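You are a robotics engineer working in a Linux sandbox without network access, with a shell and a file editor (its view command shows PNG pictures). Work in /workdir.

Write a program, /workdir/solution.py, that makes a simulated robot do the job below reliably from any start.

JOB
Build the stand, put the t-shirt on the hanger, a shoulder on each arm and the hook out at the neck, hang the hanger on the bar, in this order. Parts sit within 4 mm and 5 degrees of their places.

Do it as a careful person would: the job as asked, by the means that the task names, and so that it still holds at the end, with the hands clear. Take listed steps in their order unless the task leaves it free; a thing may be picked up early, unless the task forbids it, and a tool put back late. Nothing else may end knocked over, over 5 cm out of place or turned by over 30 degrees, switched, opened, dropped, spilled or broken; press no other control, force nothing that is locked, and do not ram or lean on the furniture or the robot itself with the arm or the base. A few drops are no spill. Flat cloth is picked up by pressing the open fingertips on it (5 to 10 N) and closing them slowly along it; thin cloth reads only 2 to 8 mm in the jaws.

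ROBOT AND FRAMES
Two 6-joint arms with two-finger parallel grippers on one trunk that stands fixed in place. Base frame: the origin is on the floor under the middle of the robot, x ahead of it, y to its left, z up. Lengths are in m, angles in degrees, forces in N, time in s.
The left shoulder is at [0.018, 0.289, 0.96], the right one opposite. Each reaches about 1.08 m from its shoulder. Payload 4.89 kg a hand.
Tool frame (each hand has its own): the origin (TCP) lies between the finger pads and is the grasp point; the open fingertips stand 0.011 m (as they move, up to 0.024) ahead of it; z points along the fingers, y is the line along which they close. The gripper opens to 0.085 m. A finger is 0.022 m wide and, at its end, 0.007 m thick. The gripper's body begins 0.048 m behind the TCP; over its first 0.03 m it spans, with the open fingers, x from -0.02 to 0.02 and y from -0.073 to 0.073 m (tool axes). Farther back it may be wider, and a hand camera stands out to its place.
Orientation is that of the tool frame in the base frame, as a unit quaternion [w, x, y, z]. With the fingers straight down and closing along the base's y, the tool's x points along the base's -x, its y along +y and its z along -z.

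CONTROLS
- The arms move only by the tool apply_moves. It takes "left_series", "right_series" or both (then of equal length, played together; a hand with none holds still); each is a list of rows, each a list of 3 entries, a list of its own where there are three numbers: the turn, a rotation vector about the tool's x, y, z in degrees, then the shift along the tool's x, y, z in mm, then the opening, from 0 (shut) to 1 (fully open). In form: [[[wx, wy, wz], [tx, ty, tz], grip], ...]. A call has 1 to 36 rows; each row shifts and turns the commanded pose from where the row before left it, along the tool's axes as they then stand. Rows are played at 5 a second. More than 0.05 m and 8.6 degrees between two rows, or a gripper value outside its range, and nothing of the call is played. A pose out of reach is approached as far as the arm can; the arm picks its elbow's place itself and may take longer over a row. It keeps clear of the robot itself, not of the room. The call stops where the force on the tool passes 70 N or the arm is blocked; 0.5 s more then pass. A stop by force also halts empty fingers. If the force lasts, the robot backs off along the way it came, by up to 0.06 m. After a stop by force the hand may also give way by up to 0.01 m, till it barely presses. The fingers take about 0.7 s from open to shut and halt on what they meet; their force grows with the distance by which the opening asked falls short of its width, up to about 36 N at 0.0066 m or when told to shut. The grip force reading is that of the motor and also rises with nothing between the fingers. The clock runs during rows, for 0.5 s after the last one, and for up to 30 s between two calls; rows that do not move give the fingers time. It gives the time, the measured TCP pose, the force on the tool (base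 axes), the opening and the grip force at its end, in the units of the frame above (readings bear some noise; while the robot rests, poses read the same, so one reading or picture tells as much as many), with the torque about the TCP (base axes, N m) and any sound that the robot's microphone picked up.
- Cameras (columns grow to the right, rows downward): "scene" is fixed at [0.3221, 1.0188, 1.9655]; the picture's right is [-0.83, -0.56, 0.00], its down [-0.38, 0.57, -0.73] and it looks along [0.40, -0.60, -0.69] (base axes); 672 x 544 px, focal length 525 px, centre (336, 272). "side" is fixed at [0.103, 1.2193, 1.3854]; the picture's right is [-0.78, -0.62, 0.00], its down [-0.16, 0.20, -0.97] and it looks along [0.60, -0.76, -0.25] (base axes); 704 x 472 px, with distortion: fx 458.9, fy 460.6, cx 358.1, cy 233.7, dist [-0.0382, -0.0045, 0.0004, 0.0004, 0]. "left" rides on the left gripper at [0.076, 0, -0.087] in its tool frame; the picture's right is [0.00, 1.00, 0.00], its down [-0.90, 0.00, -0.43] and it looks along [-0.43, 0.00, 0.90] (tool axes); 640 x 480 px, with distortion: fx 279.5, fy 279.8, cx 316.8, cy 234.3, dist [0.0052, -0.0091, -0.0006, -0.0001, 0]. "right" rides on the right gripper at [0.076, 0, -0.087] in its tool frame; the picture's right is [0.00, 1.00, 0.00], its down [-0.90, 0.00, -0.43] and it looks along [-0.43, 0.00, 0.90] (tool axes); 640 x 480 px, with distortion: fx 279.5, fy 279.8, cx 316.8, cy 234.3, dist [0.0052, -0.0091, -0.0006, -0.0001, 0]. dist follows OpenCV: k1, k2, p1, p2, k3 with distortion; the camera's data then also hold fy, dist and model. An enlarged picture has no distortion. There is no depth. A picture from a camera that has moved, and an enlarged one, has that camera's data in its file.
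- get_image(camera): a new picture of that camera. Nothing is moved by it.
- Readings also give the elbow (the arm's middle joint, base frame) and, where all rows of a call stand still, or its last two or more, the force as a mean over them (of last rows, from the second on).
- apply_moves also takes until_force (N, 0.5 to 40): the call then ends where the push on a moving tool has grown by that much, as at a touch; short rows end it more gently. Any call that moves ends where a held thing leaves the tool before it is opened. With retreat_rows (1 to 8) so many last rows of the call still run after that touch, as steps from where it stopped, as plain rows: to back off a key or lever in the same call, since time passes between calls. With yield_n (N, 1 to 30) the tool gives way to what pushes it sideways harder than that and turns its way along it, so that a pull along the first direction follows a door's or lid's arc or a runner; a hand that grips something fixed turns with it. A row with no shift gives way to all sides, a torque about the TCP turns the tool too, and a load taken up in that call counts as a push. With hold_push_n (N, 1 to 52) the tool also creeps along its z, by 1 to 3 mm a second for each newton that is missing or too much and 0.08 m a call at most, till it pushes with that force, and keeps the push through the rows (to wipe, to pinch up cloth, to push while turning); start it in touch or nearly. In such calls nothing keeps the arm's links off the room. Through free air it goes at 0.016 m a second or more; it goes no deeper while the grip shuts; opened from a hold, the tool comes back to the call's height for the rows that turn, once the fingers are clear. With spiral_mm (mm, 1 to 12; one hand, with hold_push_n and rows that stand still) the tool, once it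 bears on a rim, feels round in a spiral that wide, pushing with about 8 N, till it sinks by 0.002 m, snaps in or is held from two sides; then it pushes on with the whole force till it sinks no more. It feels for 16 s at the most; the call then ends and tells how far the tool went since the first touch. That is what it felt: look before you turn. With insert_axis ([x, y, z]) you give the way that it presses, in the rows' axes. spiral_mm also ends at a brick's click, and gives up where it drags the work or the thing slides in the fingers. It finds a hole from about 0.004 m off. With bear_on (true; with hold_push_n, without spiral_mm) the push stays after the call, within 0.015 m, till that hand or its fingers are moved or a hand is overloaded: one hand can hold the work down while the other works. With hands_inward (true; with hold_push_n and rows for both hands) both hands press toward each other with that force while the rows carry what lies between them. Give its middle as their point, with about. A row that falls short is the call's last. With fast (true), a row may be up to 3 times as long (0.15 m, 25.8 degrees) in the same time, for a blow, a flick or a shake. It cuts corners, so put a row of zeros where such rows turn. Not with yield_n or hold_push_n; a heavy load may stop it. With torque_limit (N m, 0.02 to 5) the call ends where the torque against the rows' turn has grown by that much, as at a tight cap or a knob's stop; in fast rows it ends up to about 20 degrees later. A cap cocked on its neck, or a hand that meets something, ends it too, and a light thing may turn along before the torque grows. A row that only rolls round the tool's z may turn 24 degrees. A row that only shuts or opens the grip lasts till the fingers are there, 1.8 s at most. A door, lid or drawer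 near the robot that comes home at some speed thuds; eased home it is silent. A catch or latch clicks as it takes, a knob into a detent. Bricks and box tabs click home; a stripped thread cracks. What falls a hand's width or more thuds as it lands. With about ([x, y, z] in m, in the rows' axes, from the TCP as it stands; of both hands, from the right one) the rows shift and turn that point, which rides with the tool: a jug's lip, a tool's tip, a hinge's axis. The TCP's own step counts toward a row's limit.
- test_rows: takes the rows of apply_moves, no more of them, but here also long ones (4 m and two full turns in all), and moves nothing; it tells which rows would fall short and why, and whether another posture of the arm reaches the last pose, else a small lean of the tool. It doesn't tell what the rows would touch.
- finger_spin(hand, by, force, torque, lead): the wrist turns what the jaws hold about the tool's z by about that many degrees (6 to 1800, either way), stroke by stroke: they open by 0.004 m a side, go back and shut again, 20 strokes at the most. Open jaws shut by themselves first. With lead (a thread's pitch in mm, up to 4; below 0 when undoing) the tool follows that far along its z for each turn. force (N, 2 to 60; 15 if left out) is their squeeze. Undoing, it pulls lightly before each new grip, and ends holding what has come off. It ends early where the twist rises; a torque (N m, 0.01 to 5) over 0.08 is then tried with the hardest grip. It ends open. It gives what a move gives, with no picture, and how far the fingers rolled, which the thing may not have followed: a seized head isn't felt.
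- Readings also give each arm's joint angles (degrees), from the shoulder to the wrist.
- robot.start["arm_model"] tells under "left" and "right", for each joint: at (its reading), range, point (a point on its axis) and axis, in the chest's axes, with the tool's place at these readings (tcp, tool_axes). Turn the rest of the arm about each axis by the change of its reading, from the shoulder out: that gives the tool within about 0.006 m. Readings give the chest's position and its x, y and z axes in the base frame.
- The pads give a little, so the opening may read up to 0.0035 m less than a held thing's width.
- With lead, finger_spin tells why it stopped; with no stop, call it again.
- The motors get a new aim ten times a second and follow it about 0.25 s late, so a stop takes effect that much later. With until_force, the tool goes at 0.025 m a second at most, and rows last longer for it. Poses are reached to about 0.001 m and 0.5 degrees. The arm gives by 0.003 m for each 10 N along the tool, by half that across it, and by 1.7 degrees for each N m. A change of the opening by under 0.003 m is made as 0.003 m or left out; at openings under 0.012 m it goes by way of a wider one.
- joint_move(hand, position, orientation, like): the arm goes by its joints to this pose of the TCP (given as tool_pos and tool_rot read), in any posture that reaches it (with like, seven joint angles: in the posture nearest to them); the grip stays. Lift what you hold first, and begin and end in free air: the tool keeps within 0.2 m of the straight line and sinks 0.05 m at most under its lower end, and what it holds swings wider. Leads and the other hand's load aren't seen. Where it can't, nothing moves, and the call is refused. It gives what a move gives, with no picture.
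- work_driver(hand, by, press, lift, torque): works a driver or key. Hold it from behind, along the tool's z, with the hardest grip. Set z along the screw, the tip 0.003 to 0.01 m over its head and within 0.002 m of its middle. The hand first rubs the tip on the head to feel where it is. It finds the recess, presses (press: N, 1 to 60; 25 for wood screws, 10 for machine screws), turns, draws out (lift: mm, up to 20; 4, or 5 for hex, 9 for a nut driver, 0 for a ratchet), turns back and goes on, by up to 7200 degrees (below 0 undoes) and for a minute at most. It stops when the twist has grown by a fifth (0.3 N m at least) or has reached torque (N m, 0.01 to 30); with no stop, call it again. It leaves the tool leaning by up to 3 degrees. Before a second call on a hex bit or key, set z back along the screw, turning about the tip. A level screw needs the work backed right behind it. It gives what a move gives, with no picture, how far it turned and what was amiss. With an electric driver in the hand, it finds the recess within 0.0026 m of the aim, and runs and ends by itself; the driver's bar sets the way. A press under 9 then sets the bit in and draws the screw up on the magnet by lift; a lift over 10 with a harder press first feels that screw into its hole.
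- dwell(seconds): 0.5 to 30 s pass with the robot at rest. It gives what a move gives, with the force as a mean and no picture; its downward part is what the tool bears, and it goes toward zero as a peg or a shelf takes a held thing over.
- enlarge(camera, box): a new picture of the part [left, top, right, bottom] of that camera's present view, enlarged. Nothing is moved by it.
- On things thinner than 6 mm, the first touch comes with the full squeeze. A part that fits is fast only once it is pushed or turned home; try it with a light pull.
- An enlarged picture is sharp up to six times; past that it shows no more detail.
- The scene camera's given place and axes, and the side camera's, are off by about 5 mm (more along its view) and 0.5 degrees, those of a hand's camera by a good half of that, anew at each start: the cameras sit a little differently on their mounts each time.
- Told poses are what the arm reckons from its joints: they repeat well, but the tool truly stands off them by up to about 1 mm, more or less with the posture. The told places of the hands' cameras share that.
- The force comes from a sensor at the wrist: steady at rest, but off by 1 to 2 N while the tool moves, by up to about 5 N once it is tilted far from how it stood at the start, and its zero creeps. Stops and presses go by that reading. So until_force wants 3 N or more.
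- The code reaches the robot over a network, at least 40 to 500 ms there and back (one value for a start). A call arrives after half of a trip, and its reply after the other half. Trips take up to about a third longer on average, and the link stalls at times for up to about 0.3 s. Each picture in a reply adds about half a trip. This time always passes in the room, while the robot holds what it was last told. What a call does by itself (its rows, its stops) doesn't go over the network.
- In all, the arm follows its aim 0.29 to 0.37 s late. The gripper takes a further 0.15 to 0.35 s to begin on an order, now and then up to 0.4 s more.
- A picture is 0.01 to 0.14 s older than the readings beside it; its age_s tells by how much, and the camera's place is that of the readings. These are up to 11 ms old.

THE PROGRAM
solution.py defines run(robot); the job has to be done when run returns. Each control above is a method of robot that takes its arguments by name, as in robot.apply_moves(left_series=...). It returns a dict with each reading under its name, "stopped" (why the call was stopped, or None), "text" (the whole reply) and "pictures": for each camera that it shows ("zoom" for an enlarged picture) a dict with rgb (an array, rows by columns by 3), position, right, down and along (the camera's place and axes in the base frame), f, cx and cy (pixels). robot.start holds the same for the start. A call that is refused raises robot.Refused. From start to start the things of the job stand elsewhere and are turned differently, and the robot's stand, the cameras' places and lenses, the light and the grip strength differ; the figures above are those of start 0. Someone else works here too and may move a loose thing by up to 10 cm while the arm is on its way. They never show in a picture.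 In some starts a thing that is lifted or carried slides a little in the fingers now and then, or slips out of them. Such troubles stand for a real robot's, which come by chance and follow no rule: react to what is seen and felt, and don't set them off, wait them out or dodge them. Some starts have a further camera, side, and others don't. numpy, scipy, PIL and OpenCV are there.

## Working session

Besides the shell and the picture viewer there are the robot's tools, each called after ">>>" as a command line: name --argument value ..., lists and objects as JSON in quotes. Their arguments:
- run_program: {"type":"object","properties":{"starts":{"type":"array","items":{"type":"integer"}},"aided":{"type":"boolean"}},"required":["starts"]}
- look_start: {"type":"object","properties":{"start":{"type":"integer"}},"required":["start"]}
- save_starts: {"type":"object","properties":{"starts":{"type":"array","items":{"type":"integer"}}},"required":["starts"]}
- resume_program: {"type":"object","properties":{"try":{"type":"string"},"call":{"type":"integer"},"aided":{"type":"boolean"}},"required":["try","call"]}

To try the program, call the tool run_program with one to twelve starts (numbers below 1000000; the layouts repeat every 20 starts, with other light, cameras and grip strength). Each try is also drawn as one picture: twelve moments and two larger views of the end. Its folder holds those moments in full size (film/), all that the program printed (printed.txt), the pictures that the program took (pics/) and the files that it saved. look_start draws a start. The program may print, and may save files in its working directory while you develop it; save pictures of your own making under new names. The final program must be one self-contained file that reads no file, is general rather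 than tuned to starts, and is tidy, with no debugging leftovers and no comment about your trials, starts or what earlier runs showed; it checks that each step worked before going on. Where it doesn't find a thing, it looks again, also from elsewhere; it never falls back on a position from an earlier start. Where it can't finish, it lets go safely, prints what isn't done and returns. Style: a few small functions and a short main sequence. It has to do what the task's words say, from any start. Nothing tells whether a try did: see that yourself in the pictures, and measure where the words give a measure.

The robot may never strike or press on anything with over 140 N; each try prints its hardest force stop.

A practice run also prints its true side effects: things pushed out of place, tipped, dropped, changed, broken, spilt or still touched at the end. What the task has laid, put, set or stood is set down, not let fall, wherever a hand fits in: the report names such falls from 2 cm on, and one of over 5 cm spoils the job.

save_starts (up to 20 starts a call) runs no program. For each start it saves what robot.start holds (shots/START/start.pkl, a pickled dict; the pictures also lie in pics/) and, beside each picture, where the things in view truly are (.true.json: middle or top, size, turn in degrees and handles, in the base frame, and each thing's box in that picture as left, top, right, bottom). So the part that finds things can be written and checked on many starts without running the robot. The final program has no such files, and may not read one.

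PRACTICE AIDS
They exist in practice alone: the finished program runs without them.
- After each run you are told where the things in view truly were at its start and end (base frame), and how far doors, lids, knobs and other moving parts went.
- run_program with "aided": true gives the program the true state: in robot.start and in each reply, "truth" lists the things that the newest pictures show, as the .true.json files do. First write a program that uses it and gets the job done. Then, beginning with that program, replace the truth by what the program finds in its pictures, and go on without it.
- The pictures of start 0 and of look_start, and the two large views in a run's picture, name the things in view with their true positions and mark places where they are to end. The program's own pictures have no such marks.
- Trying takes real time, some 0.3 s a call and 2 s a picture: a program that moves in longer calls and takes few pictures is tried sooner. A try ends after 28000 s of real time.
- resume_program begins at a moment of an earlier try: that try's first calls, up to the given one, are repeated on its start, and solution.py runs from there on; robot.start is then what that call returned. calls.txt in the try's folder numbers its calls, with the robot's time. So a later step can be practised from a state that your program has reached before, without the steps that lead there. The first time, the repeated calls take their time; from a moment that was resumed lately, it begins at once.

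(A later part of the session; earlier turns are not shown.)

```bash
cd /workdir && cat exp/sh14.py && cat exp/dev.py && cat dev/patch.py
```

```text
def shirt(rig): return (truth(rig,'t-shirt') or [None])[0]
def tell(rig,m):
    s=shirt(rig); h=truth(rig,'hanger'); extra=''
    if h and rig.held['left']:
        H=held_pose(rig,'left'); up=np.degrees(np.arccos(H[2,2])); extra=f" hanger [{mm((h[0]['centre']-placed(H,MID['hanger']))@H[:3,:3])}] tilt {h[0]['tilt']}/{up:.0f} yaw {h[0]['yaw']}"
        if s: extra+=f" neckH [{mm((s['neck']-H[:3,3])@H[:3,:3])}]"
    T=rig.pose('right')
    note(rig,f"{m} gaps {rig.gap('left')} {rig.gap('right')} F {rig.force('right')} neckR [{s and mm((s['neck']-T[:3,3])@T[:3,:3])}]{extra}")
def moment(rig,name):
    keep(rig,name+'_right',rig.picture('right'))
    if name in 'deghjlz':
        keep(rig,name+'_scene',zoom_on(rig,'scene',rig.pose('right')[:3,3]-0.08*Z,0.7))
    tell(rig,name)
_si=sleeve_in
def sleeve_in(pics,near):
    rig=RIG[0]; p=np.array(shirt(rig)['corners'][0])
    for k,q in enumerate(pics): keep(rig,f'heap{k}',q)
    try: tip,yaw=_si(pics,near)
    except Exception as e: note(rig,f'sleeve {e!r}'); return p,135
    note(rig,f'sleeve err [{mm(tip-p)}] yaw {yaw:.0f}')
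    return (tip,yaw) if np.linalg.norm(tip-p)<0.02 else (p,135)
_ni=neck_in
def neck_in(pics,near):
    rig=RIG[0]; N=np.array(shirt(rig)['neck']) if 'DRY' not in globals() else near; R=tool(N,62,75,-25)[:3,:3]
    for k,q in enumerate(pics): keep(rig,f"neck{rig.now['clock']:.0f}_{k}",q)
    note(rig,f"neck az {yaw_of(N-SLEEVE_UP[:3,3]):.0f} off [{mm(N-near)}]")
    try:
        m,e=_ni(pics,near); note(rig,f'neck err [{mm((m-N)@R)}] end [{mm((e-N)@R)}]')
        if np.linalg.norm(m-N)<0.022: return m,e
    except Exception as x: note(rig,f'neck {x!r}')
    return N,N+R@[0.045,0.003,0.022]
def virtual_stand(rig):
    for h in HANDS: raise_post(rig,h,1.462); rig.fixed[h,'hook']=chain(on_post(rig,h,1.12),on_post(rig,h,1.12)+0.06*SIDE[h]*Y,0.012)
    rig.fixed['bar'] = chain(*(on_post(rig, h, BAR_HEIGHT) for h in HANDS), 0.02)
VARIANTS={1:{},10:dict(pinch_lean=90,skew=20,radius=0.232),11:dict(pinch_lean=90,entry=102,over=0.015,skew=60),16:dict(deeper=0.04,tilt=-40,radius=0.237),
 5:dict(pinch_lean=82,over=0.0,skew=20,deeper=0.035),12:dict(entry=122,over=0.012,tilt=-20,flat=-155),13:dict(pinch_lean=90,over=-0.005,deeper=0.025,radius=0.231),2:dict(pinch_lean=90,entry=102,deep=0.02,deeper=0.035,skew=70,tilt=-35)}
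def shirt_test(rig,n):
    PAR.update(VARIANTS.get(n,{})); note(rig,str(PAR))
    for h in HANDS: calibrate(rig,h)
    survey(rig); virtual_stand(rig)
    t=(truth(rig,'hanger') or [t for t in rig.robot.start['truth'] if t['name']=='hanger'])[0]
    H=frame(np.r_[t['centre'][:2],HANGER_HEIGHT]+0.024*heading(t['yaw']+90),turn(Z,t['yaw']+180)@turn(X,90))
    seen=[p for p in rig.loose if p.kind=='hanger']
    if not seen or np.linalg.norm((seen[0].pose-H)[:3,3])>0.015 or angle_between(seen[0].pose,H)>5:
        note(rig,f"hanger seen {[(p.score,(p.pose-H)[:3,3],angle_between(p.pose,H)) for p in seen]}"); rig.loose=[p for p in rig.loose if p.kind!='hanger']+[Part('hanger',H)]
    lift_by_sleeve(rig); tell(rig,'up')
    for attempt in range(2):
        try: pinch_collar(rig,*find_neck(rig)); break
        except Failed as e:
            if attempt: raise
            print(e)
    hang_by_collar(rig); keep(rig,'mouth_right',rig.picture('right')); tell(rig,'hung')
    fetch_hanger(rig)
    try: thread(rig)
    except Failed as e:
        print(e)
        if 'did not go' not in str(e): raise
        way=sum(thread_way(),[])[::-1]; lead(rig,way[1:]+[before_nose(20,0.13)]); PAR.update(skew=20 if PAR['skew']>40 else 60,tilt=-40)
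        os.makedirs('first',exist_ok=True)
        for f in glob.glob('[e-h]_*'): os.rename(f,'1'+f)
        thread(rig)
    over_second_arm(rig); tell(rig,'let go')
    S=np.array([0.58,0.12,1.33]); H=frame(S,turn(Z,35))
    rig.move(right=[tool([0.42,-0.25,1.33],45,40),tool([0.6,-0.4,1.25],70,60)],left=[rig.pose('left'),H@np.linalg.inv(rig.held['left'].pose)],step=0.048)
    rig.go('right',sighting(S-0.15*Z,0.45,100,80,0,15),step=0.048); keep(rig,'z_right',rig.picture('right'))
    for c in ('scene','side'):
        if c in rig.robot.start['pictures']: keep(rig,'z_'+c,zoom_on(rig,c,S-0.2*Z,0.9))
    tell(rig,'z'); note(rig,f"hem {[mm((c-S)@H[:3,:3]) for c in np.array(shirt(rig)['own_corners'])]}")
import os,glob
def run(robot):
    rig=Rig(robot); n=layout(rig)
    if n in (0,4,6,19) and 'DRY' not in globals(): return assembly_test(rig)
    try: shirt_test(rig,n)
    except Failed as e: print('GAVE UP',e)


import time, json
np.set_printoptions(precision=4, suppress=True, linewidth=200)
def truth(rig,name): return [t for t in rig.now.get('truth',[]) if t['name']==name]
def note(rig,m):
    with open('log.txt','a') as f: f.write(f"[{time.strftime('%H:%M:%S')} t={rig.now['clock']}] {m}\n")
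def keep(rig,name,pic):
    cv2.imwrite(name+'.png',np.ascontiguousarray(pic['rgb'][...,::-1]))
    d={k:(np.asarray(v).tolist() if not isinstance(v,str) else v) for k,v in pic.items() if k not in ('rgb','clear')}
    d['tools']=[rig.pose(h).tolist() for h in HANDS]; d['truth']=rig.now.get('truth'); d['gaps']=[rig.gap(h) for h in HANDS]; d['held']=rig.held['left'] and rig.held['left'].pose.tolist()
    json.dump(d,open(name+'.json','w'))
def layout(rig):
    b=[t for t in rig.robot.start['truth'] if t['name']=='rail base'][0]['centre']
    L=[(.857,.092),(.846,-.191),(.882,-.073),(.856,.036),(.903,.053),(.908,-.017),(.947,-.068),(.906,-.087),(.899,-.039),(.915,-.058),(.913,-.038),(.901,-.022),(.888,.003),(.927,-.067),(.897,.083),(.926,-.033),(.915,.01),(.91,-.022),(.916,-.052),(.939,-.061)]
    return int(np.argmin(np.linalg.norm(np.array(L)-b[:2],axis=1)))
EDGE=[.464,.468,.568,.528,.52,.524,.568,.552,.528,.572,.508,.528,.536,.56,.524,.524,.512,.524,.512,.57]
def looking(target, distance, yaw, lean, roll=0, up=0):
    """tool pose whose camera has the target `up` degrees above its axis"""
    T=tool([0,0,0],yaw,lean,roll); a=np.radians(25.5+up)
    T[:3,3]=np.array(target)-T[:3,:3]@(LENS+distance*np.array([-np.sin(a),0,np.cos(a)]))
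    return T
NAMES={'joiner':'tube joiner','hook':'side hook','head':'post head','knob':'end knob','tube':'steel tube','bar':'top bar','eye':'top bar','hanger':'hanger'}
def true_parts(th):
    out=[]
    for kind,name in list(NAMES.items())[:6]:
        for t in th:
            if t['name']!=name: continue
            c=np.array(t['centre']); y=t['yaw']
            if kind=='tube': T=frame(c,turn(Z,wrap(y+90,180)))@frame(-0.1675*X,turn(Y,90))
            elif kind=='bar': T=frame(c-0.008*Z,turn(Z,y))
            elif kind=='hook': T=frame([*(c-0.025*heading(y))[:2],TABLE],turn(Z,y))@RESTS[kind][0]
            elif kind=='knob': T=frame([*(c+0.016*heading(y))[:2],TABLE],turn(Z,y+180))@RESTS[kind][0]
            else: T=frame([*c[:2],TABLE])
            out.append(Part(kind,T))
    return out
class _V:
    def __init__(s,*a): s.share={'cloth':np.zeros((9,9))}
    def figure(s,*a): return 0,0
    def peak(s,*a):
        b=[t for t in TH if t['name']=='rail base'][0]; return 1,frame([*b['centre'][:2],0.732],turn(Z,b['yaw']+180))
    def point(s,p): c=[t for t in TH if t['name']=='t-shirt'][0]['centre']; return np.array([[c[0]+a,c[1]+b,0.732] for a in (-.05,0,.05) for b in (-.06,0,.06)])
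TopView=_V
_survey=survey; _inspect=inspect
def survey(rig,attempt=0):
    global TH,small_parts,rods
    TH=rig.robot.start['truth']; parts=rig.loose or true_parts(TH)
    small_parts=lambda v:[p for p in rig.loose or parts if p.kind not in LONG]; rods=lambda v:[p for p in rig.loose or parts if p.kind in LONG]
    _survey(rig,attempt)
def edge_fit(pics,T,*a,**k): return 1,T
class _F: cost=0
def _ls(f,x,**a): r=_F(); r.x=x; return r
class optimize: least_squares=staticmethod(_ls)
def clear_of(*a): return None
_co=close_on
def close_on(rig,hand,kind,T):
    rig.robot.width[hand]=0.0075 if kind=='hook' and abs(rig.pose(hand)[2,2])<0.5 else WIDTH[kind]
    _co(rig,hand,kind,T)
    G=np.linalg.inv(rig.held[hand].pose); print(f'{kind[:2]}{hand[0].upper()}{G[2,3]*1000:.0f}/{np.degrees(np.arccos(np.clip(-G[2,2],-1,1))):.0f}'+('r' if G[2,0]>0.5 else ''),end=' ')
_sd=set_down
def set_down(rig,hand): print('RELAY',end=' '); _sd(rig,hand)
def press_on(*a): return True
DRY=1
def slide_home(rig,hand,place,way): place(way); let_go(rig,hand)
_tv=views_of
def views_of(rig,hand,point,count):
    r=_tv(rig,hand,point,count); print('v'+'/'.join(f"{yaw_of(point-p['position']):.0f}^{np.degrees(np.arcsin(unit(p['position']-point)[2])):.0f}" for p in r),end=' '); return r
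def zoom_on(rig,camera,point,size): return camera in HANDS and camera_at(rig,camera,rig.pose(camera))


def note_hanger(rig,view): pass
if 'tell' in globals():
    import builtins; print=builtins.print
    def tell(rig,m): pass
    def note(rig,m):
        if '!!' in m or 'travel' in m: print(m)
    def keep(*a): pass
    _play=Rig.play
    def _pl(s,paths,*a,**k):
        if 'bar' in s.fixed:
          worst=(1,)
          for i in range(len(next(iter(paths.values())))):
            q={h:joints_for(h,paths[h][i]) if h in paths else s.joints(h) for h in HANDS}
            for h in paths:
                if slack(q[h])<0: print('SLACK',h,s.now['clock'],i,q[h]); return _play(s,paths,*a,**k)
                r=Room(s,h,load=NOTHING,beside=arm_balls(OTHER[h],q[OTHER[h]],s.gap(OTHER[h]),NOTHING),without=['shirt']+s.loose); c=r.clearances(q[h]).min(1)[1:]
                c[0]=min(c[0],distances(arm_balls(h,q[h],s.gap(h),load_of(s,h)),r.things).min())
                worst=min(worst,(round(c.min(),3),h,int(c.argmin()),i))
          if worst[0]<0.02: print('CLOSE',s.now['clock'],worst,end=' ')
        return _play(s,paths,*a,**k)
    Rig.play=_pl
    Rig.force=lambda s,h: np.array([0,max(0,np.linalg.norm(s.pose('left')[:3,3]-s.pose('right')[:3,3])-0.2)*1000,0])
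```

```bash
cd /workdir && cat src/a_core.py && cat exp/as2.py
```

```text
from contextlib import contextmanager
from itertools import chain as iter_chain, product

import numpy as np
import cv2
from scipy import ndimage, optimize
from scipy.spatial.distance import cdist
from scipy.spatial.transform import Rotation

HANDS = ('left', 'right')
OTHER = {'left': 'right', 'right': 'left'}
SIDE = {'left': 1, 'right': -1}
X, Y, Z = np.eye(3)
SPAN = 0.085


class Failed(Exception):
    """A step did not work."""


def unit(v):
    return np.asarray(v, float) / np.linalg.norm(v)


def turn(axis, degrees):
    return Rotation.from_rotvec(unit(axis) * np.radians(degrees)).as_matrix()


def frame(p, R=np.eye(3)):
    T = np.eye(4)
    T[:3, :3], T[:3, 3] = R, p
    return T


def aim(p, along, camera_side):
    """Tool pose at p with the fingers along `along` and the camera toward `camera_side`."""
    z = unit(along)
    y = unit(np.cross(z, camera_side))
    return frame(p, np.column_stack([np.cross(y, z), y, z]))


def tool(p, yaw=0.0, lean=0.0, roll=0.0):
    """Tool pose: fingers down, leaned by `lean` toward the heading `yaw`, rolled about themselves."""
    return frame(p, turn(Z, yaw) @ turn(Y, 180 - lean) @ turn(Z, roll))


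def shifted(T, d):
    return frame(T[:3, 3] + d, T[:3, :3])


def heading(degrees):
    return np.array([np.cos(np.radians(degrees)), np.sin(np.radians(degrees)), 0.0])


def yaw_of(v):
    return float(np.degrees(np.arctan2(v[1], v[0])))


def wrap(degrees, period=360):
    return (degrees + period / 2) % period - period / 2


def angle_between(A, B):
    return float(np.degrees(Rotation.from_matrix(A[:3, :3].T @ B[:3, :3]).magnitude()))


def blend(A, B, s):
    w = Rotation.from_matrix(A[:3, :3].T @ B[:3, :3]).as_rotvec()
    return frame(A[:3, 3] + s * (B[:3, 3] - A[:3, 3]), A[:3, :3] @ Rotation.from_rotvec(w * s).as_matrix())


def steps_between(A, B, step, swing):
    return max(1, int(np.ceil(max(np.linalg.norm(B[:3, 3] - A[:3, 3]) / step, angle_between(A, B) / swing))))


def choose(options, rate, trouble):
    """The first option that rates well, else the best one that is possible at all."""
    best, top = None, 0
    for option in options:
        score = rate(option)
        if score >= 0.7:
            return option
        if score > top:
            best, top = option, score
    if not top:
        raise Failed(trouble)
    return best


def rows_of(start, poses, grip):
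    rows = []
    for k, T in enumerate(poses):
        D = np.linalg.inv(start) @ T
        rows.append([np.degrees(Rotation.from_matrix(D[:3, :3]).as_rotvec()).tolist(), (D[:3, 3] * 1000).tolist(),
                     float(grip[k] if np.ndim(grip) else grip)])
        start = T
    return rows


class Rig:
    """The robot, its last readings and what it knows of the things round it."""

    def __init__(self, robot):
        self.robot = robot
        self.now = dict(robot.start)
        self.fixed = {}
        self.loose = []
        self.held = dict.fromkeys(HANDS)
        self.sockets = {}
        self.mounts = {h: np.zeros(3) for h in HANDS}
        self.grip = {h: (1.0 if self.now[h + '_finger_gap'] > 0.08 else 0.0 if self.now[h + '_grip_force'] > 5 else self.now[h + '_finger_gap'] / SPAN) for h in HANDS}

    def call(self, name, **args):
        reply = getattr(self.robot, name)(**args)
        self.now.update(reply)
        return reply

    def pose(self, hand):
        w, x, y, z = self.now[hand + '_tool_rot']
        return frame(self.now[hand + '_tool_pos'], Rotation.from_quat([x, y, z, w]).as_matrix())

    def gap(self, hand):
        return self.now[hand + '_finger_gap']

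    def force(self, hand):
        return np.array(self.now[hand + '_force'])

    def torque(self, hand):
        return np.array(self.now[hand + '_torque'])

    def joints(self, hand):
        return np.delete(np.array(self.now[hand + '_joint angles']), 2)

    def play(self, paths, grips=None, **options):
        """Plays equally long lists of poses; returns why it was stopped, or None."""
        self.grip.update(grips or {})
        rows = {h: rows_of(self.pose(h), path, self.grip[h]) for h, path in paths.items()}
        for h in paths:
            self.grip[h] = rows[h][-1][2]
        count = len(next(iter(rows.values())))
        for k in range(0, count, 36):
            reply = self.call('apply_moves', **{h + '_series': r[k:k + 36] for h, r in rows.items()}, **options)
            if reply['stopped']:
                return reply['stopped']
        return None

    def move(self, step=0.04, swing=8.0, rest=0, grips=None, options=None, **goals):
        """Straight moves through one pose or a list of poses for each hand named."""
        goals = {h: (g if isinstance(g, list) else [g]) for h, g in goals.items()}
        at = {h: self.pose(h) for h in goals}
        paths = {h: [] for h in goals}
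        for k in range(len(next(iter(goals.values())))):
            n = max(steps_between(at[h], goals[h][k], step, swing) for h in goals)
            for h in goals:
                paths[h] += [blend(at[h], goals[h][k], (i + 1) / n) for i in range(n)]
                at[h] = goals[h][k]
        for h in goals:
            paths[h] += [at[h]] * rest
        return self.play(paths, grips, **(options or {}))

    def go(self, hand, goal, **args):
        return self.move(**{hand: goal}, **args)

    def jaws(self, hand, opening, rows=3):
        self.play({hand: [self.pose(hand)] * rows}, {hand: opening})
        return self.gap(hand)

    def picture(self, camera, box=None):
        """A picture, with the camera's place corrected and a mask of what the robot doesn't hide."""
        if box is None:
            pic = self.call('get_image', camera=camera)['pictures'][camera]
        else:
            pic = self.call('enlarge', camera=camera, box=[int(v) for v in box])['pictures']['zoom']
        pic = {key: np.array(value) if isinstance(value, list) else value for key, value in pic.items()}
        balls = [arm_balls(h, self.joints(h), self.gap(h), NOTHING) for h in HANDS if h != camera]
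        if camera in HANDS:
            pic['position'] = pic['position'] + self.pose(camera)[:3, :3] @ self.mounts[camera]
            balls.append(carried(self.pose(camera), np.vstack([HAND_BALLS[[2, 5, 6, 7]], finger_balls(self.gap(camera))])))
        return dict(pic, clear=clear_of(pic, np.vstack(balls)))
NAMES={'joiner':'tube joiner','hook':'side hook','head':'post head','knob':'end knob','tube':'steel tube','bar':'top bar','hanger':'hanger'}
MID={'joiner':[0,0,.038],'hook':[.025,0,.0115],'head':[0,0,.036],'knob':[0,0,.016],'tube':[0,0,.1675],'bar':[0,0,.008],'hanger':[0,0,-.024]}
import pickle
COUNT=[0]; RIG=[]; FITS=[]
def mm(v,d=0): return ','.join(f'{x:.{d}f}' for x in np.ravel(v)*1000)
def nearest(rig,kind,T):
    c=placed(T,MID[kind]); ts=truth(rig,NAMES[kind])
    if not ts: return 'unseen'
    t=min(ts,key=lambda t:np.linalg.norm(c-t['centre'])); return f"[{mm(c-t['centre'])}] y{t['yaw']:.0f} t{t['tilt']}"
_ef=edge_fit
def edge_fit(pic,T,solids,shifts,turns=(),trust=0.01):
    pics=[pic]; s,R=_ef(pic,T,solids,shifts,turns,trust); rig=RIG[0]; COUNT[0]+=1
    if 'DRY' not in globals(): pickle.dump(dict(pics=[{**{k:v for k,v in p.items() if k not in('rgb','clear')},'png':cv2.imencode('.jpg',p['rgb'],[1,96])[1]} for p in pics],T=T,solids=solids,shifts=shifts,turns=turns,R=R,score=s,truth=rig.now.get('truth'),
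            tools=[rig.pose(h) for h in HANDS],held={h:p and (p.kind,p.pose) for h,p in rig.held.items()}),open(f'fit{COUNT[0]:03d}.pkl','wb'))
    FITS.append((f'#{COUNT[0]}:' if not FITS else '')+f'{s*100:.0f}')
    if len(solids)==4 and len(turns): note(rig,f"  hook yaw {yaw_of(R[:3,0]):.1f} want {yaw_of(T[:3,0]):.1f} {nearest(rig,'hook',R)}")
    return s,R
_note=note
def note(rig,m): _note(rig,m+' '+' '.join(FITS)); FITS.clear()
_cp=compare
def compare(rig,hand,post,joint,end,views=2):
    m,e=_cp(rig,hand,post,joint,end,views); note(rig,f'  mouth [{mm(m-on_post(rig,post,joint.mouth),1)}] end [{mm((e-end)[:3,3],1)}] {angle_between(e,end):.1f}deg'); return m,e
_in=inspect
def inspect(rig,hand,part):
    r=_in(rig,hand,part)
    if not any(np.linalg.norm(p.middle-part.middle)<0.025 for p in r):
        note(rig,f'  not at its place: {part.kind} {nearest(rig,part.kind,part.pose)} found {len(r)}'); keep(rig,f"miss{rig.now['clock']:.0f}",zoom_on(rig,hand,part.middle,0.9 if part.kind in LONG else 0.18))
    return r
_pk=pick
def pick(rig,hand,part,P,G):
    m=f'pick {hand} {part.kind} {part.score:.2f} err {nearest(rig,part.kind,part.pose)}'
    try: _pk(rig,hand,part,P,G)
    finally: note(rig,m+f' gap {rig.gap(hand)}')
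_fi=feel_in
def feel_in(place,depth=0.01,force=4):
    rig=RIG[0]; hs=[]; t0=rig.torque('left')
    def pl(o,**how):
        h=place(o,**how)
        if 'options' in how: hs.append(h)
        return h
    try: return _fi(pl,depth,force)
    finally: note(rig,f"  pecks {mm(hs,1)}"+(f" dT {rig.torque('left')-t0}" if depth==0.007 else ''))
_lg=let_go
def let_go(rig,hand,away=None):
    if rig.held[hand] and away is None: FITS.append(f"home z {held_pose(rig,hand)[2,3]:.4f} F {rig.force(hand)}")
    _lg(rig,hand,away)
_po=press_on
def press_on(rig,hand,goal):
    z=rig.pose(hand)[2,3]; f=rig.force(hand); r=_po(rig,hand,goal); note(rig,f"  press {r} went {(z-rig.pose(hand)[2,3])*1000:.1f} F {rig.force(hand)-f}"); return r
_mo=mount
def mount(rig,hand,joint):
    _mo(rig,hand,joint)
    if 'truth' in rig.now: rig.picture('scene')
    note(rig,f'== {hand} {joint.kind} '+nearest(rig,joint.kind,frame(on_post(rig,hand,joint.seat),turn(Z,90*SIDE[hand]))))
_ca=calibrate
def calibrate(rig,hand): _ca(rig,hand); note(rig,f"cal {mm(rig.mounts[hand],1)}")
_tr=travel
def travel(rig,hand,goal,opening=None,rest=0):
    try: _tr(rig,hand,goal,opening,rest)
    except Failed:
        note(rig,f"travel {hand} to {goal[:3,3]} {joints_for(hand,goal)} at {rig.joints(hand)}: {rig.now.get('text','')[:300]!r}"); raise
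def print(*a): note(RIG[0],'!! '+' '.join(map(str,a)))
_Rig=Rig
class Rig(_Rig):
    def __init__(s,robot): _Rig.__init__(s,robot); RIG[:]=[s]
    def call(s,name,**a):
        r=_Rig.call(s,name,**a)
        if r.get('stopped') and 'until_force' not in a or 'heard' in r.get('text',''): note(s,f"   stop {str(r.get('stopped'))[:110]} {[l for l in r['text'].splitlines() if 'heard' in l]}")
        return r
def assembly_test(rig):
    try: build_stand(rig)
    except Failed as e: print('GAVE UP',e)
    for h in HANDS: park(rig,h)
    rig.picture('scene'); note(rig,'end '+' '.join(f"{t['name'].split()[-1]}[{mm(t['centre'])}]y{t['yaw']:.0f}t{t['tilt']}" for t in rig.now.get('truth',[]) if t['centre'][2]>1.1 or t['name']=='rail base'))
def run(robot): assembly_test(Rig(robot))
```

```bash
cd /workdir && cat src/h_hold.py src/d_plan.py
```

```text
# ---------------------------------------------------------------- picking, passing and setting down

WIDTH = {'tube': 0.016, 'joiner': 0.025, 'hook': 0.027, 'head': 0.025, 'bar': 0.016, 'knob': 0.025, 'hanger': 0.005}
ROUND = ('tube', 'joiner', 'head', 'knob')
MEETING_PLACE = np.array([0.66, 0, 1.12])


def grip(point, yaw, lean, roll=0, short=0.004):
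    """A tool pose in a part's frame, with the pads' middle a little short of a point."""
    G = tool(point, yaw, lean, roll)
    return shifted(G, -short * G[:3, 2])


def side_grips(kind, hand):
    """Grips from the side, as they are needed high on a post."""
    if kind == 'tube':
        return [grip(s * Z, 0, lean, roll) for lean, roll in ((60, 0), (75, 0), (90, 0), (75, 180), (90, 180))
                for s in (0.125, 0.145, 0.11, 0.165, 0.185, 0.205, 0.225)]
    if kind == 'hook':
        return [grip([0.033, 0, 0.004], -SIDE[hand] * yaw, 90, -90 * SIDE[hand]) for yaw in (90, 100, 80)]
    if kind == 'bar':
        return [grip([0.16, 0, 0.008], yaw, 90, 90) for yaw in (-100, -110, -120)]
    return [grip({'joiner': 0.055, 'head': 0.015, 'knob': 0.016}[kind] * Z, 0, lean) for lean in (90, 105, 75)]


def top_grips(kind):
    if kind == 'hook':
        return [grip([x, 0, 0.008], yaw, lean) for x in (0, 0.032) for yaw, lean in ((0, 20), (180, -20), (0, 0), (180, 0), (0, 35))]
    if kind == 'bar':
        return [grip([x, 0, 0.008], yaw, lean) for x in (0, 0.04, -0.04) for lean in (0, 20) for yaw in (0, 180)]
    return [grip({'joiner': 0.057, 'head': 0.045, 'knob': 0.02}[kind] * Z, 0, lean)
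            for lean in {'tube': (), 'joiner': (40, 50), 'head': (15, 30), 'knob': (45,)}[kind]]


def likenesses(part, hand):
    """The poses in which a part looks the same."""
    poses = [part.pose]
    if part.kind in ('tube', 'joiner'):
        poses.append(part.pose @ frame(SOLIDS[part.kind][0][1], turn(Y, 180) @ turn(Z, 180)))
    if part.kind == 'bar':
        poses.append(part.pose @ frame(0 * Z, turn(Z, 180)))
    if part.kind in ROUND and abs(part.pose[2, 2]) > 0.9:
        foot = min(poses, key=lambda T: T[2, 3])[:3, 3]
        poses = [frame(foot, turn(Z, outward(hand, foot) + yaw)) for yaw in (0, 15, -15, 30, -30, 50, -50, 70, -70, 90, -90)]
    return poses


def above_table(T):
    """A tool pose drawn back along the fingers till their tips clear the table."""
    lack = TABLE + 0.0005 - (T[2, 3] + 0.024 * T[2, 2] - 0.011 * abs(T[2, 0]) - 0.022 * abs(T[2, 1]))
    return shifted(T, max(lack, 0) * T[:3, 2] / T[2, 2])


def opening_for(kind):
    return (WIDTH[kind] + (0.014 if kind in LONG else 0.022)) / SPAN


def holds(rig, hand):
    """Whether the part is still in the hand; forgets it if not."""
    if rig.held[hand] and rig.gap(hand) < 0.003:
        rig.held[hand] = None
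    return bool(rig.held[hand])


def held_pose(rig, hand):
    return rig.pose(hand) @ rig.held[hand].pose


def let_go(rig, hand, away=None):
    rig.jaws(hand, min(1, (rig.gap(hand) + 0.02) / SPAN), 2)
    rig.held[hand] = None
    if away is not None:
        rig.go(hand, shifted(rig.pose(hand), away), step=0.025)


def close_on(rig, hand, kind, T):
    """Shuts the jaws on a part that stands at T."""
    if not 0.003 < rig.jaws(hand, 0, 1) < WIDTH[kind] + 0.004:
        let_go(rig, hand, -0.07 * rig.pose(hand)[:3, 2])
        raise Failed(f'the {hand} hand missed the {kind}')
    if kind in ROUND:
        T = T @ frame(0 * Z, turn(Z, yaw_of(rig.pose(hand)[:3, 2] @ T[:3, :3])))
    rig.held[hand] = Part(kind, np.linalg.inv(rig.pose(hand)) @ T)


def pickups(rig, part, hand):
    """(ease, part pose, grip) of the ways in which a hand can take a part where it lies."""
    room = Room(rig, hand, gap=opening_for(part.kind) * SPAN, beside=NOTHING, without=[part, 'shirt'])
    for G, P in product(side_grips(part.kind, hand) + top_grips(part.kind), likenesses(part, hand)):
        T = P @ G
        if T[2, 2] < -0.6 and abs(T[2, 1]) < 0.1:
            T = above_table(T)
            if (ease := room.ease(T, shifted(T, 0.08 * Z))) > 0:
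                yield ease, P, np.linalg.inv(P) @ T


def pick(rig, hand, part, P, G):
    T = P @ G
    above = shifted(T, 0.08 * (Z - T[2, 1] * T[:3, 1]))
    travel(rig, hand, above, opening_for(part.kind))
    if rig.go(hand, T, step=0.005, options=dict(until_force=6)) and rig.pose(hand)[2, 3] > T[2, 3] + 0.004:
        rig.go(hand, above)
        raise Failed(f'something is in the way to the {part.kind}')
    close_on(rig, hand, part.kind, P)
    rig.loose.remove(part)
    if rig.go(hand, shifted(T, 0.09 * Z), step=0.02) or not holds(rig, hand):
        raise Failed(f'the {part.kind} slipped')


def meetings(rig, giver, kind, G, wanted):
    """(ease, giver's pose, taker's pose) of the ways to pass a part held by grip G to one of the wanted grips."""
    taker = OTHER[giver]
    for G2, b, a in product(wanted, (35, 20, 50, 0), (35, 50, 20, 65) if kind in ROUND else (None,)):
        if kind == 'tube' and abs(G2[2, 3] - G[2, 3]) < 0.05:
            continue
        spin = -SIDE[taker] * b - yaw_of(G2[:3, 2])
        place = MEETING_PLACE - G2[2, 3] * Z
        giving = frame(place, turn(Z, spin if a is None else -SIDE[giver] * a)) @ G
        taking = frame(place, turn(Z, spin)) @ G2
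        if slack(q := joints_for(giver, giving)) > 8:
            room = Room(rig, taker, gap=0.04, beside=arm_balls(giver, q, WIDTH[kind], NOTHING))
            if (ease := room.ease(taking, shifted(taking, -0.07 * taking[:3, 2]))) > 0:
                yield ease, giving, taking


def take_over(rig, taker, T):
    """The taker grips, at the pose T, the part that the other hand holds."""
    part = rig.held[OTHER[taker]]
    travel(rig, taker, shifted(T, -0.07 * T[:3, 2]), 0.45)
    if not holds(rig, OTHER[taker]) or rig.go(taker, T, step=0.005, options=dict(until_force=8)):
        rig.go(taker, shifted(T, -0.07 * T[:3, 2]))
        raise Failed(f'the {part.kind} is not where the {taker} hand reached for it')
    close_on(rig, taker, part.kind, rig.pose(OTHER[taker]) @ part.pose)


def hand_over(rig, giver, giving, taking):
    park(rig, OTHER[giver])
    travel(rig, giver, giving)
    take_over(rig, OTHER[giver], taking)
    let_go(rig, giver, -0.08 * giving[:3, 2])
    park(rig, giver)


def set_down(rig, hand):
    """Puts the held part on a free spot of the table that both hands reach."""
    kind, G = rig.held[hand].kind, np.linalg.inv(rig.held[hand].pose)
    park(rig, OTHER[hand])
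    room = Room(rig, hand, gap=0.05, load=NOTHING)
    ahead = (rig.sockets['left'][0] + rig.sockets['right'][0]) / 2

    def rate(P):
        balls = Part(kind, P).balls()
        free = min(distances(balls, room.things).min() / 0.06, (balls[:, 0].min() - ahead + 0.3) / 0.02)
        return min(free, room.ease(above_table(P @ G), shifted(P @ G, 0.08 * Z))) if free > 0 else 0

    spots = product(RESTS[kind], (0, 0.06, -0.06, 0.12, -0.12, 0.2, -0.2), (0.22, 0.17, 0.26), (0, 30, -30, 60, -60, 90, -90, 135, -135, 180))
    poses = (frame([ahead - back, y, TABLE], turn(Z, outward(hand, [ahead - back, y, 0]) + yaw)) @ rest for rest, y, back, yaw in spots)
    P = choose((shifted(P, (P[:3, 3] - middle_of(kind, P)) * [1, 1, 0]) for P in poses if (P @ G)[2, 2] < -0.5), rate, f'no room to set the {kind} down')
    travel(rig, hand, shifted(P @ G, 0.08 * Z))
    rig.go(hand, shifted(P @ G, 0.02 * Z), step=0.02)
    rig.go(hand, shifted(P @ G, -0.01 * Z), step=0.002, options=dict(until_force=4))
    let_go(rig, hand, 0.09 * Z)
    rig.loose.append(Part(kind, P))


# ---------------------------------------------------------------- keeping clear

TABLE = 0.72
ARM_BALLS = ((0, 1, 7, 0.06), (1, 2, 2, 0.065), (2, 3, 8, 0.045), (3, 4, 3, 0.078), (4, 5, 3, 0.055))
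HAND_BALLS = np.array([[0, 0, -0.19, 0.045], [0, 0, -0.145, 0.045], [0, 0, -0.105, 0.04], [0.081, 0, -0.098, 0.033],
                       [0.05, 0, -0.125, 0.03], [0, 0, -0.068, 0.022], [0, 0.036, -0.07, 0.024], [0, -0.036, -0.07, 0.024],
                       [0, 0.058, -0.068, 0.016], [0, -0.058, -0.068, 0.016], [-0.034, 0, -0.098, 0.027]])
TRUNK = np.array([[0, y, z, 0.17] for y in (-0.2, 0, 0.2) for z in (0.75, 0.9)])
NOTHING = np.zeros((0, 4))


def chain(a, b, radius, count=None):
    """Balls (x, y, z, radius) along a line."""
    count = count or int(np.linalg.norm(np.subtract(b, a)) / 0.015) + 2
    return np.column_stack([np.linspace(a, b, count), np.full(count, radius)])


def carried(T, balls):
    return np.column_stack([balls[:, :3] @ T[:3, :3].T + T[:3, 3], balls[:, 3]])


def finger_balls(gap):
    return np.array([[0, s * (gap / 2 + y), z, r] for s in (1, -1)
                     for y, z, r in ((0.003, 0.008, 0.011), (0.005, -0.012, 0.012), (0.015, -0.038, 0.016))])


def arm_balls(hand, q, gap, load):
    T, p = links(hand, q)
    own = carried(T, np.vstack([HAND_BALLS, finger_balls(gap), load]))
    return np.vstack([chain(p[a], p[b], r, n) for a, b, n, r in ARM_BALLS] + [own])


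def distances(balls, others):
    """For each ball, the free distance to the nearest of the others."""
    if not len(others):
        return np.ones(len(balls))
    return (cdist(balls[:, :3], others[:, :3]) - others[:, 3]).min(1) - balls[:, 3]


def load_of(rig, hand):
    return rig.held[hand].balls() if rig.held[hand] else NOTHING


def outward(hand, point):
    """The heading from a shoulder to a point."""
    return yaw_of(point - SHOULDER * [1, SIDE[hand], 1])


class Room:
    """What one arm has to keep clear of: the table, the things on it and the other arm."""

    def __init__(self, rig, hand, gap=None, load=None, beside=None, without=()):
        other = OTHER[hand]
        self.hand = hand
        self.gap = rig.gap(hand) if gap is None else gap
        self.load = load_of(rig, hand) if load is None else load
        self.things = np.vstack([NOTHING] + [balls for name, balls in rig.fixed.items() if name not in without]
                                + [part.balls() for part in rig.loose if part not in without])
        self.arm = arm_balls(other, rig.joints(other), rig.gap(other), load_of(rig, other)) if beside is None else beside

    def clearances(self, q):
        balls = arm_balls(self.hand, q, self.gap, self.load)
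        return np.array([balls[:, 2] - balls[:, 3] - TABLE, distances(balls, self.things), distances(balls, self.arm),
                         np.r_[np.ones(12), distances(balls[12:], TRUNK)]])

    def ease(self, *poses):
        """1 where all poses are reached with room to spare, below 0 where one is not reached or collides."""
        worst = 1.0
        for T in poses:
            q = joints_for(self.hand, T)
            worst = min(worst, slack(q) / 15)
            if worst < 0:
                break
            worst = min(worst, (self.clearances(q).min(1) / [0.003, 0.005, 0.008, 0.03]).min())
        return worst


def route(room, start, goal):
    """Joint angles along a free way between two postures."""
    need = np.minimum(np.array([[0.11], [0.035], [0.05], [0.04]]), np.minimum(room.clearances(start), room.clearances(goal)))
    need -= np.clip(need / 4, 0.002, 0.01)

    def between(a, b):
        return np.linspace(a, b, int(np.abs(b - a).max() / 1.5) + 2)[1:]

    def free(a, b):
        way = between(a, b)
        return all((room.clearances(q) > need).all() for q in np.vstack([way[::-6], way]))

    random = np.random.default_rng(0)
    low, high = LIMITS[:, 0] + 5, LIMITS[:, 1] - 5
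    low[2], low[4], high[4] = 15, 25, 155
    trees = [[start]], [[goal]]
    for attempt in range(1500):
        mine, theirs = trees[attempt % 2], trees[1 - attempt % 2]
        branch = mine[random.integers(len(mine)) if attempt > 200 else 0]
        if attempt:
            via = branch[-1] + random.uniform(0, 0.7) * (theirs[0][0] - branch[-1])
            via = np.clip(via + random.normal(size=6) * min(4 + attempt / 6, 25), low, high)
            if not free(branch[-1], via):
                continue
            branch = branch + [via]
            mine.append(branch)
        for meeting in sorted(theirs, key=lambda b: np.abs(b[-1] - branch[-1]).sum())[:2]:
            if free(branch[-1], meeting[-1]):
                corners = (branch + meeting[::-1])[::-1 if attempt % 2 else 1]
                return np.vstack([between(a, b) for a, b in zip(corners, corners[1:])])
    raise Failed(f'the {room.hand} arm has no free way')


def travel(rig, hand, goal, opening=None, rest=0):
    """Brings a hand to a pose by a way that keeps clear of everything known."""
    end = joints_for(hand, goal)
    room = Room(rig, hand, gap=None if opening is None else max(rig.gap(hand), opening * SPAN))
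    if slack(end) < -8 or room.clearances(end)[:3].min() < -0.03:
        raise Failed(f'the {hand} hand cannot reach {goal[:3, 3].round(2)}')
    poses = [links(hand, q)[0] for q in route(room, joints_for(hand, rig.pose(hand)), end)]
    path = [rig.pose(hand)]
    for T, following in zip(poses, poses[1:]):
        if steps_between(path[-1], following, 0.049, 8.5) > 1:
            path.append(T)
    stop = rig.go(hand, path[1:] + [goal], step=0.049, swing=8.5, rest=rest, grips=None if opening is None else {hand: opening})
    if stop or np.linalg.norm(rig.pose(hand)[:3, 3] - goal[:3, 3]) > 0.01:
        raise Failed(f'the {hand} hand did not get there: {stop}')


def park(rig, hand):
    home = tool([0.5, 0.5 * SIDE[hand], 1.12], 0, 20)
    if rig.held[hand] and rig.held[hand].kind == 'bar':
        home = frame([0.62, 0.45 * SIDE[hand], 1.3], rig.pose(hand)[:3, :3])
    if np.linalg.norm(rig.pose(hand)[:3, 3] - home[:3, 3]) > 0.02:
        travel(rig, hand, home)
```

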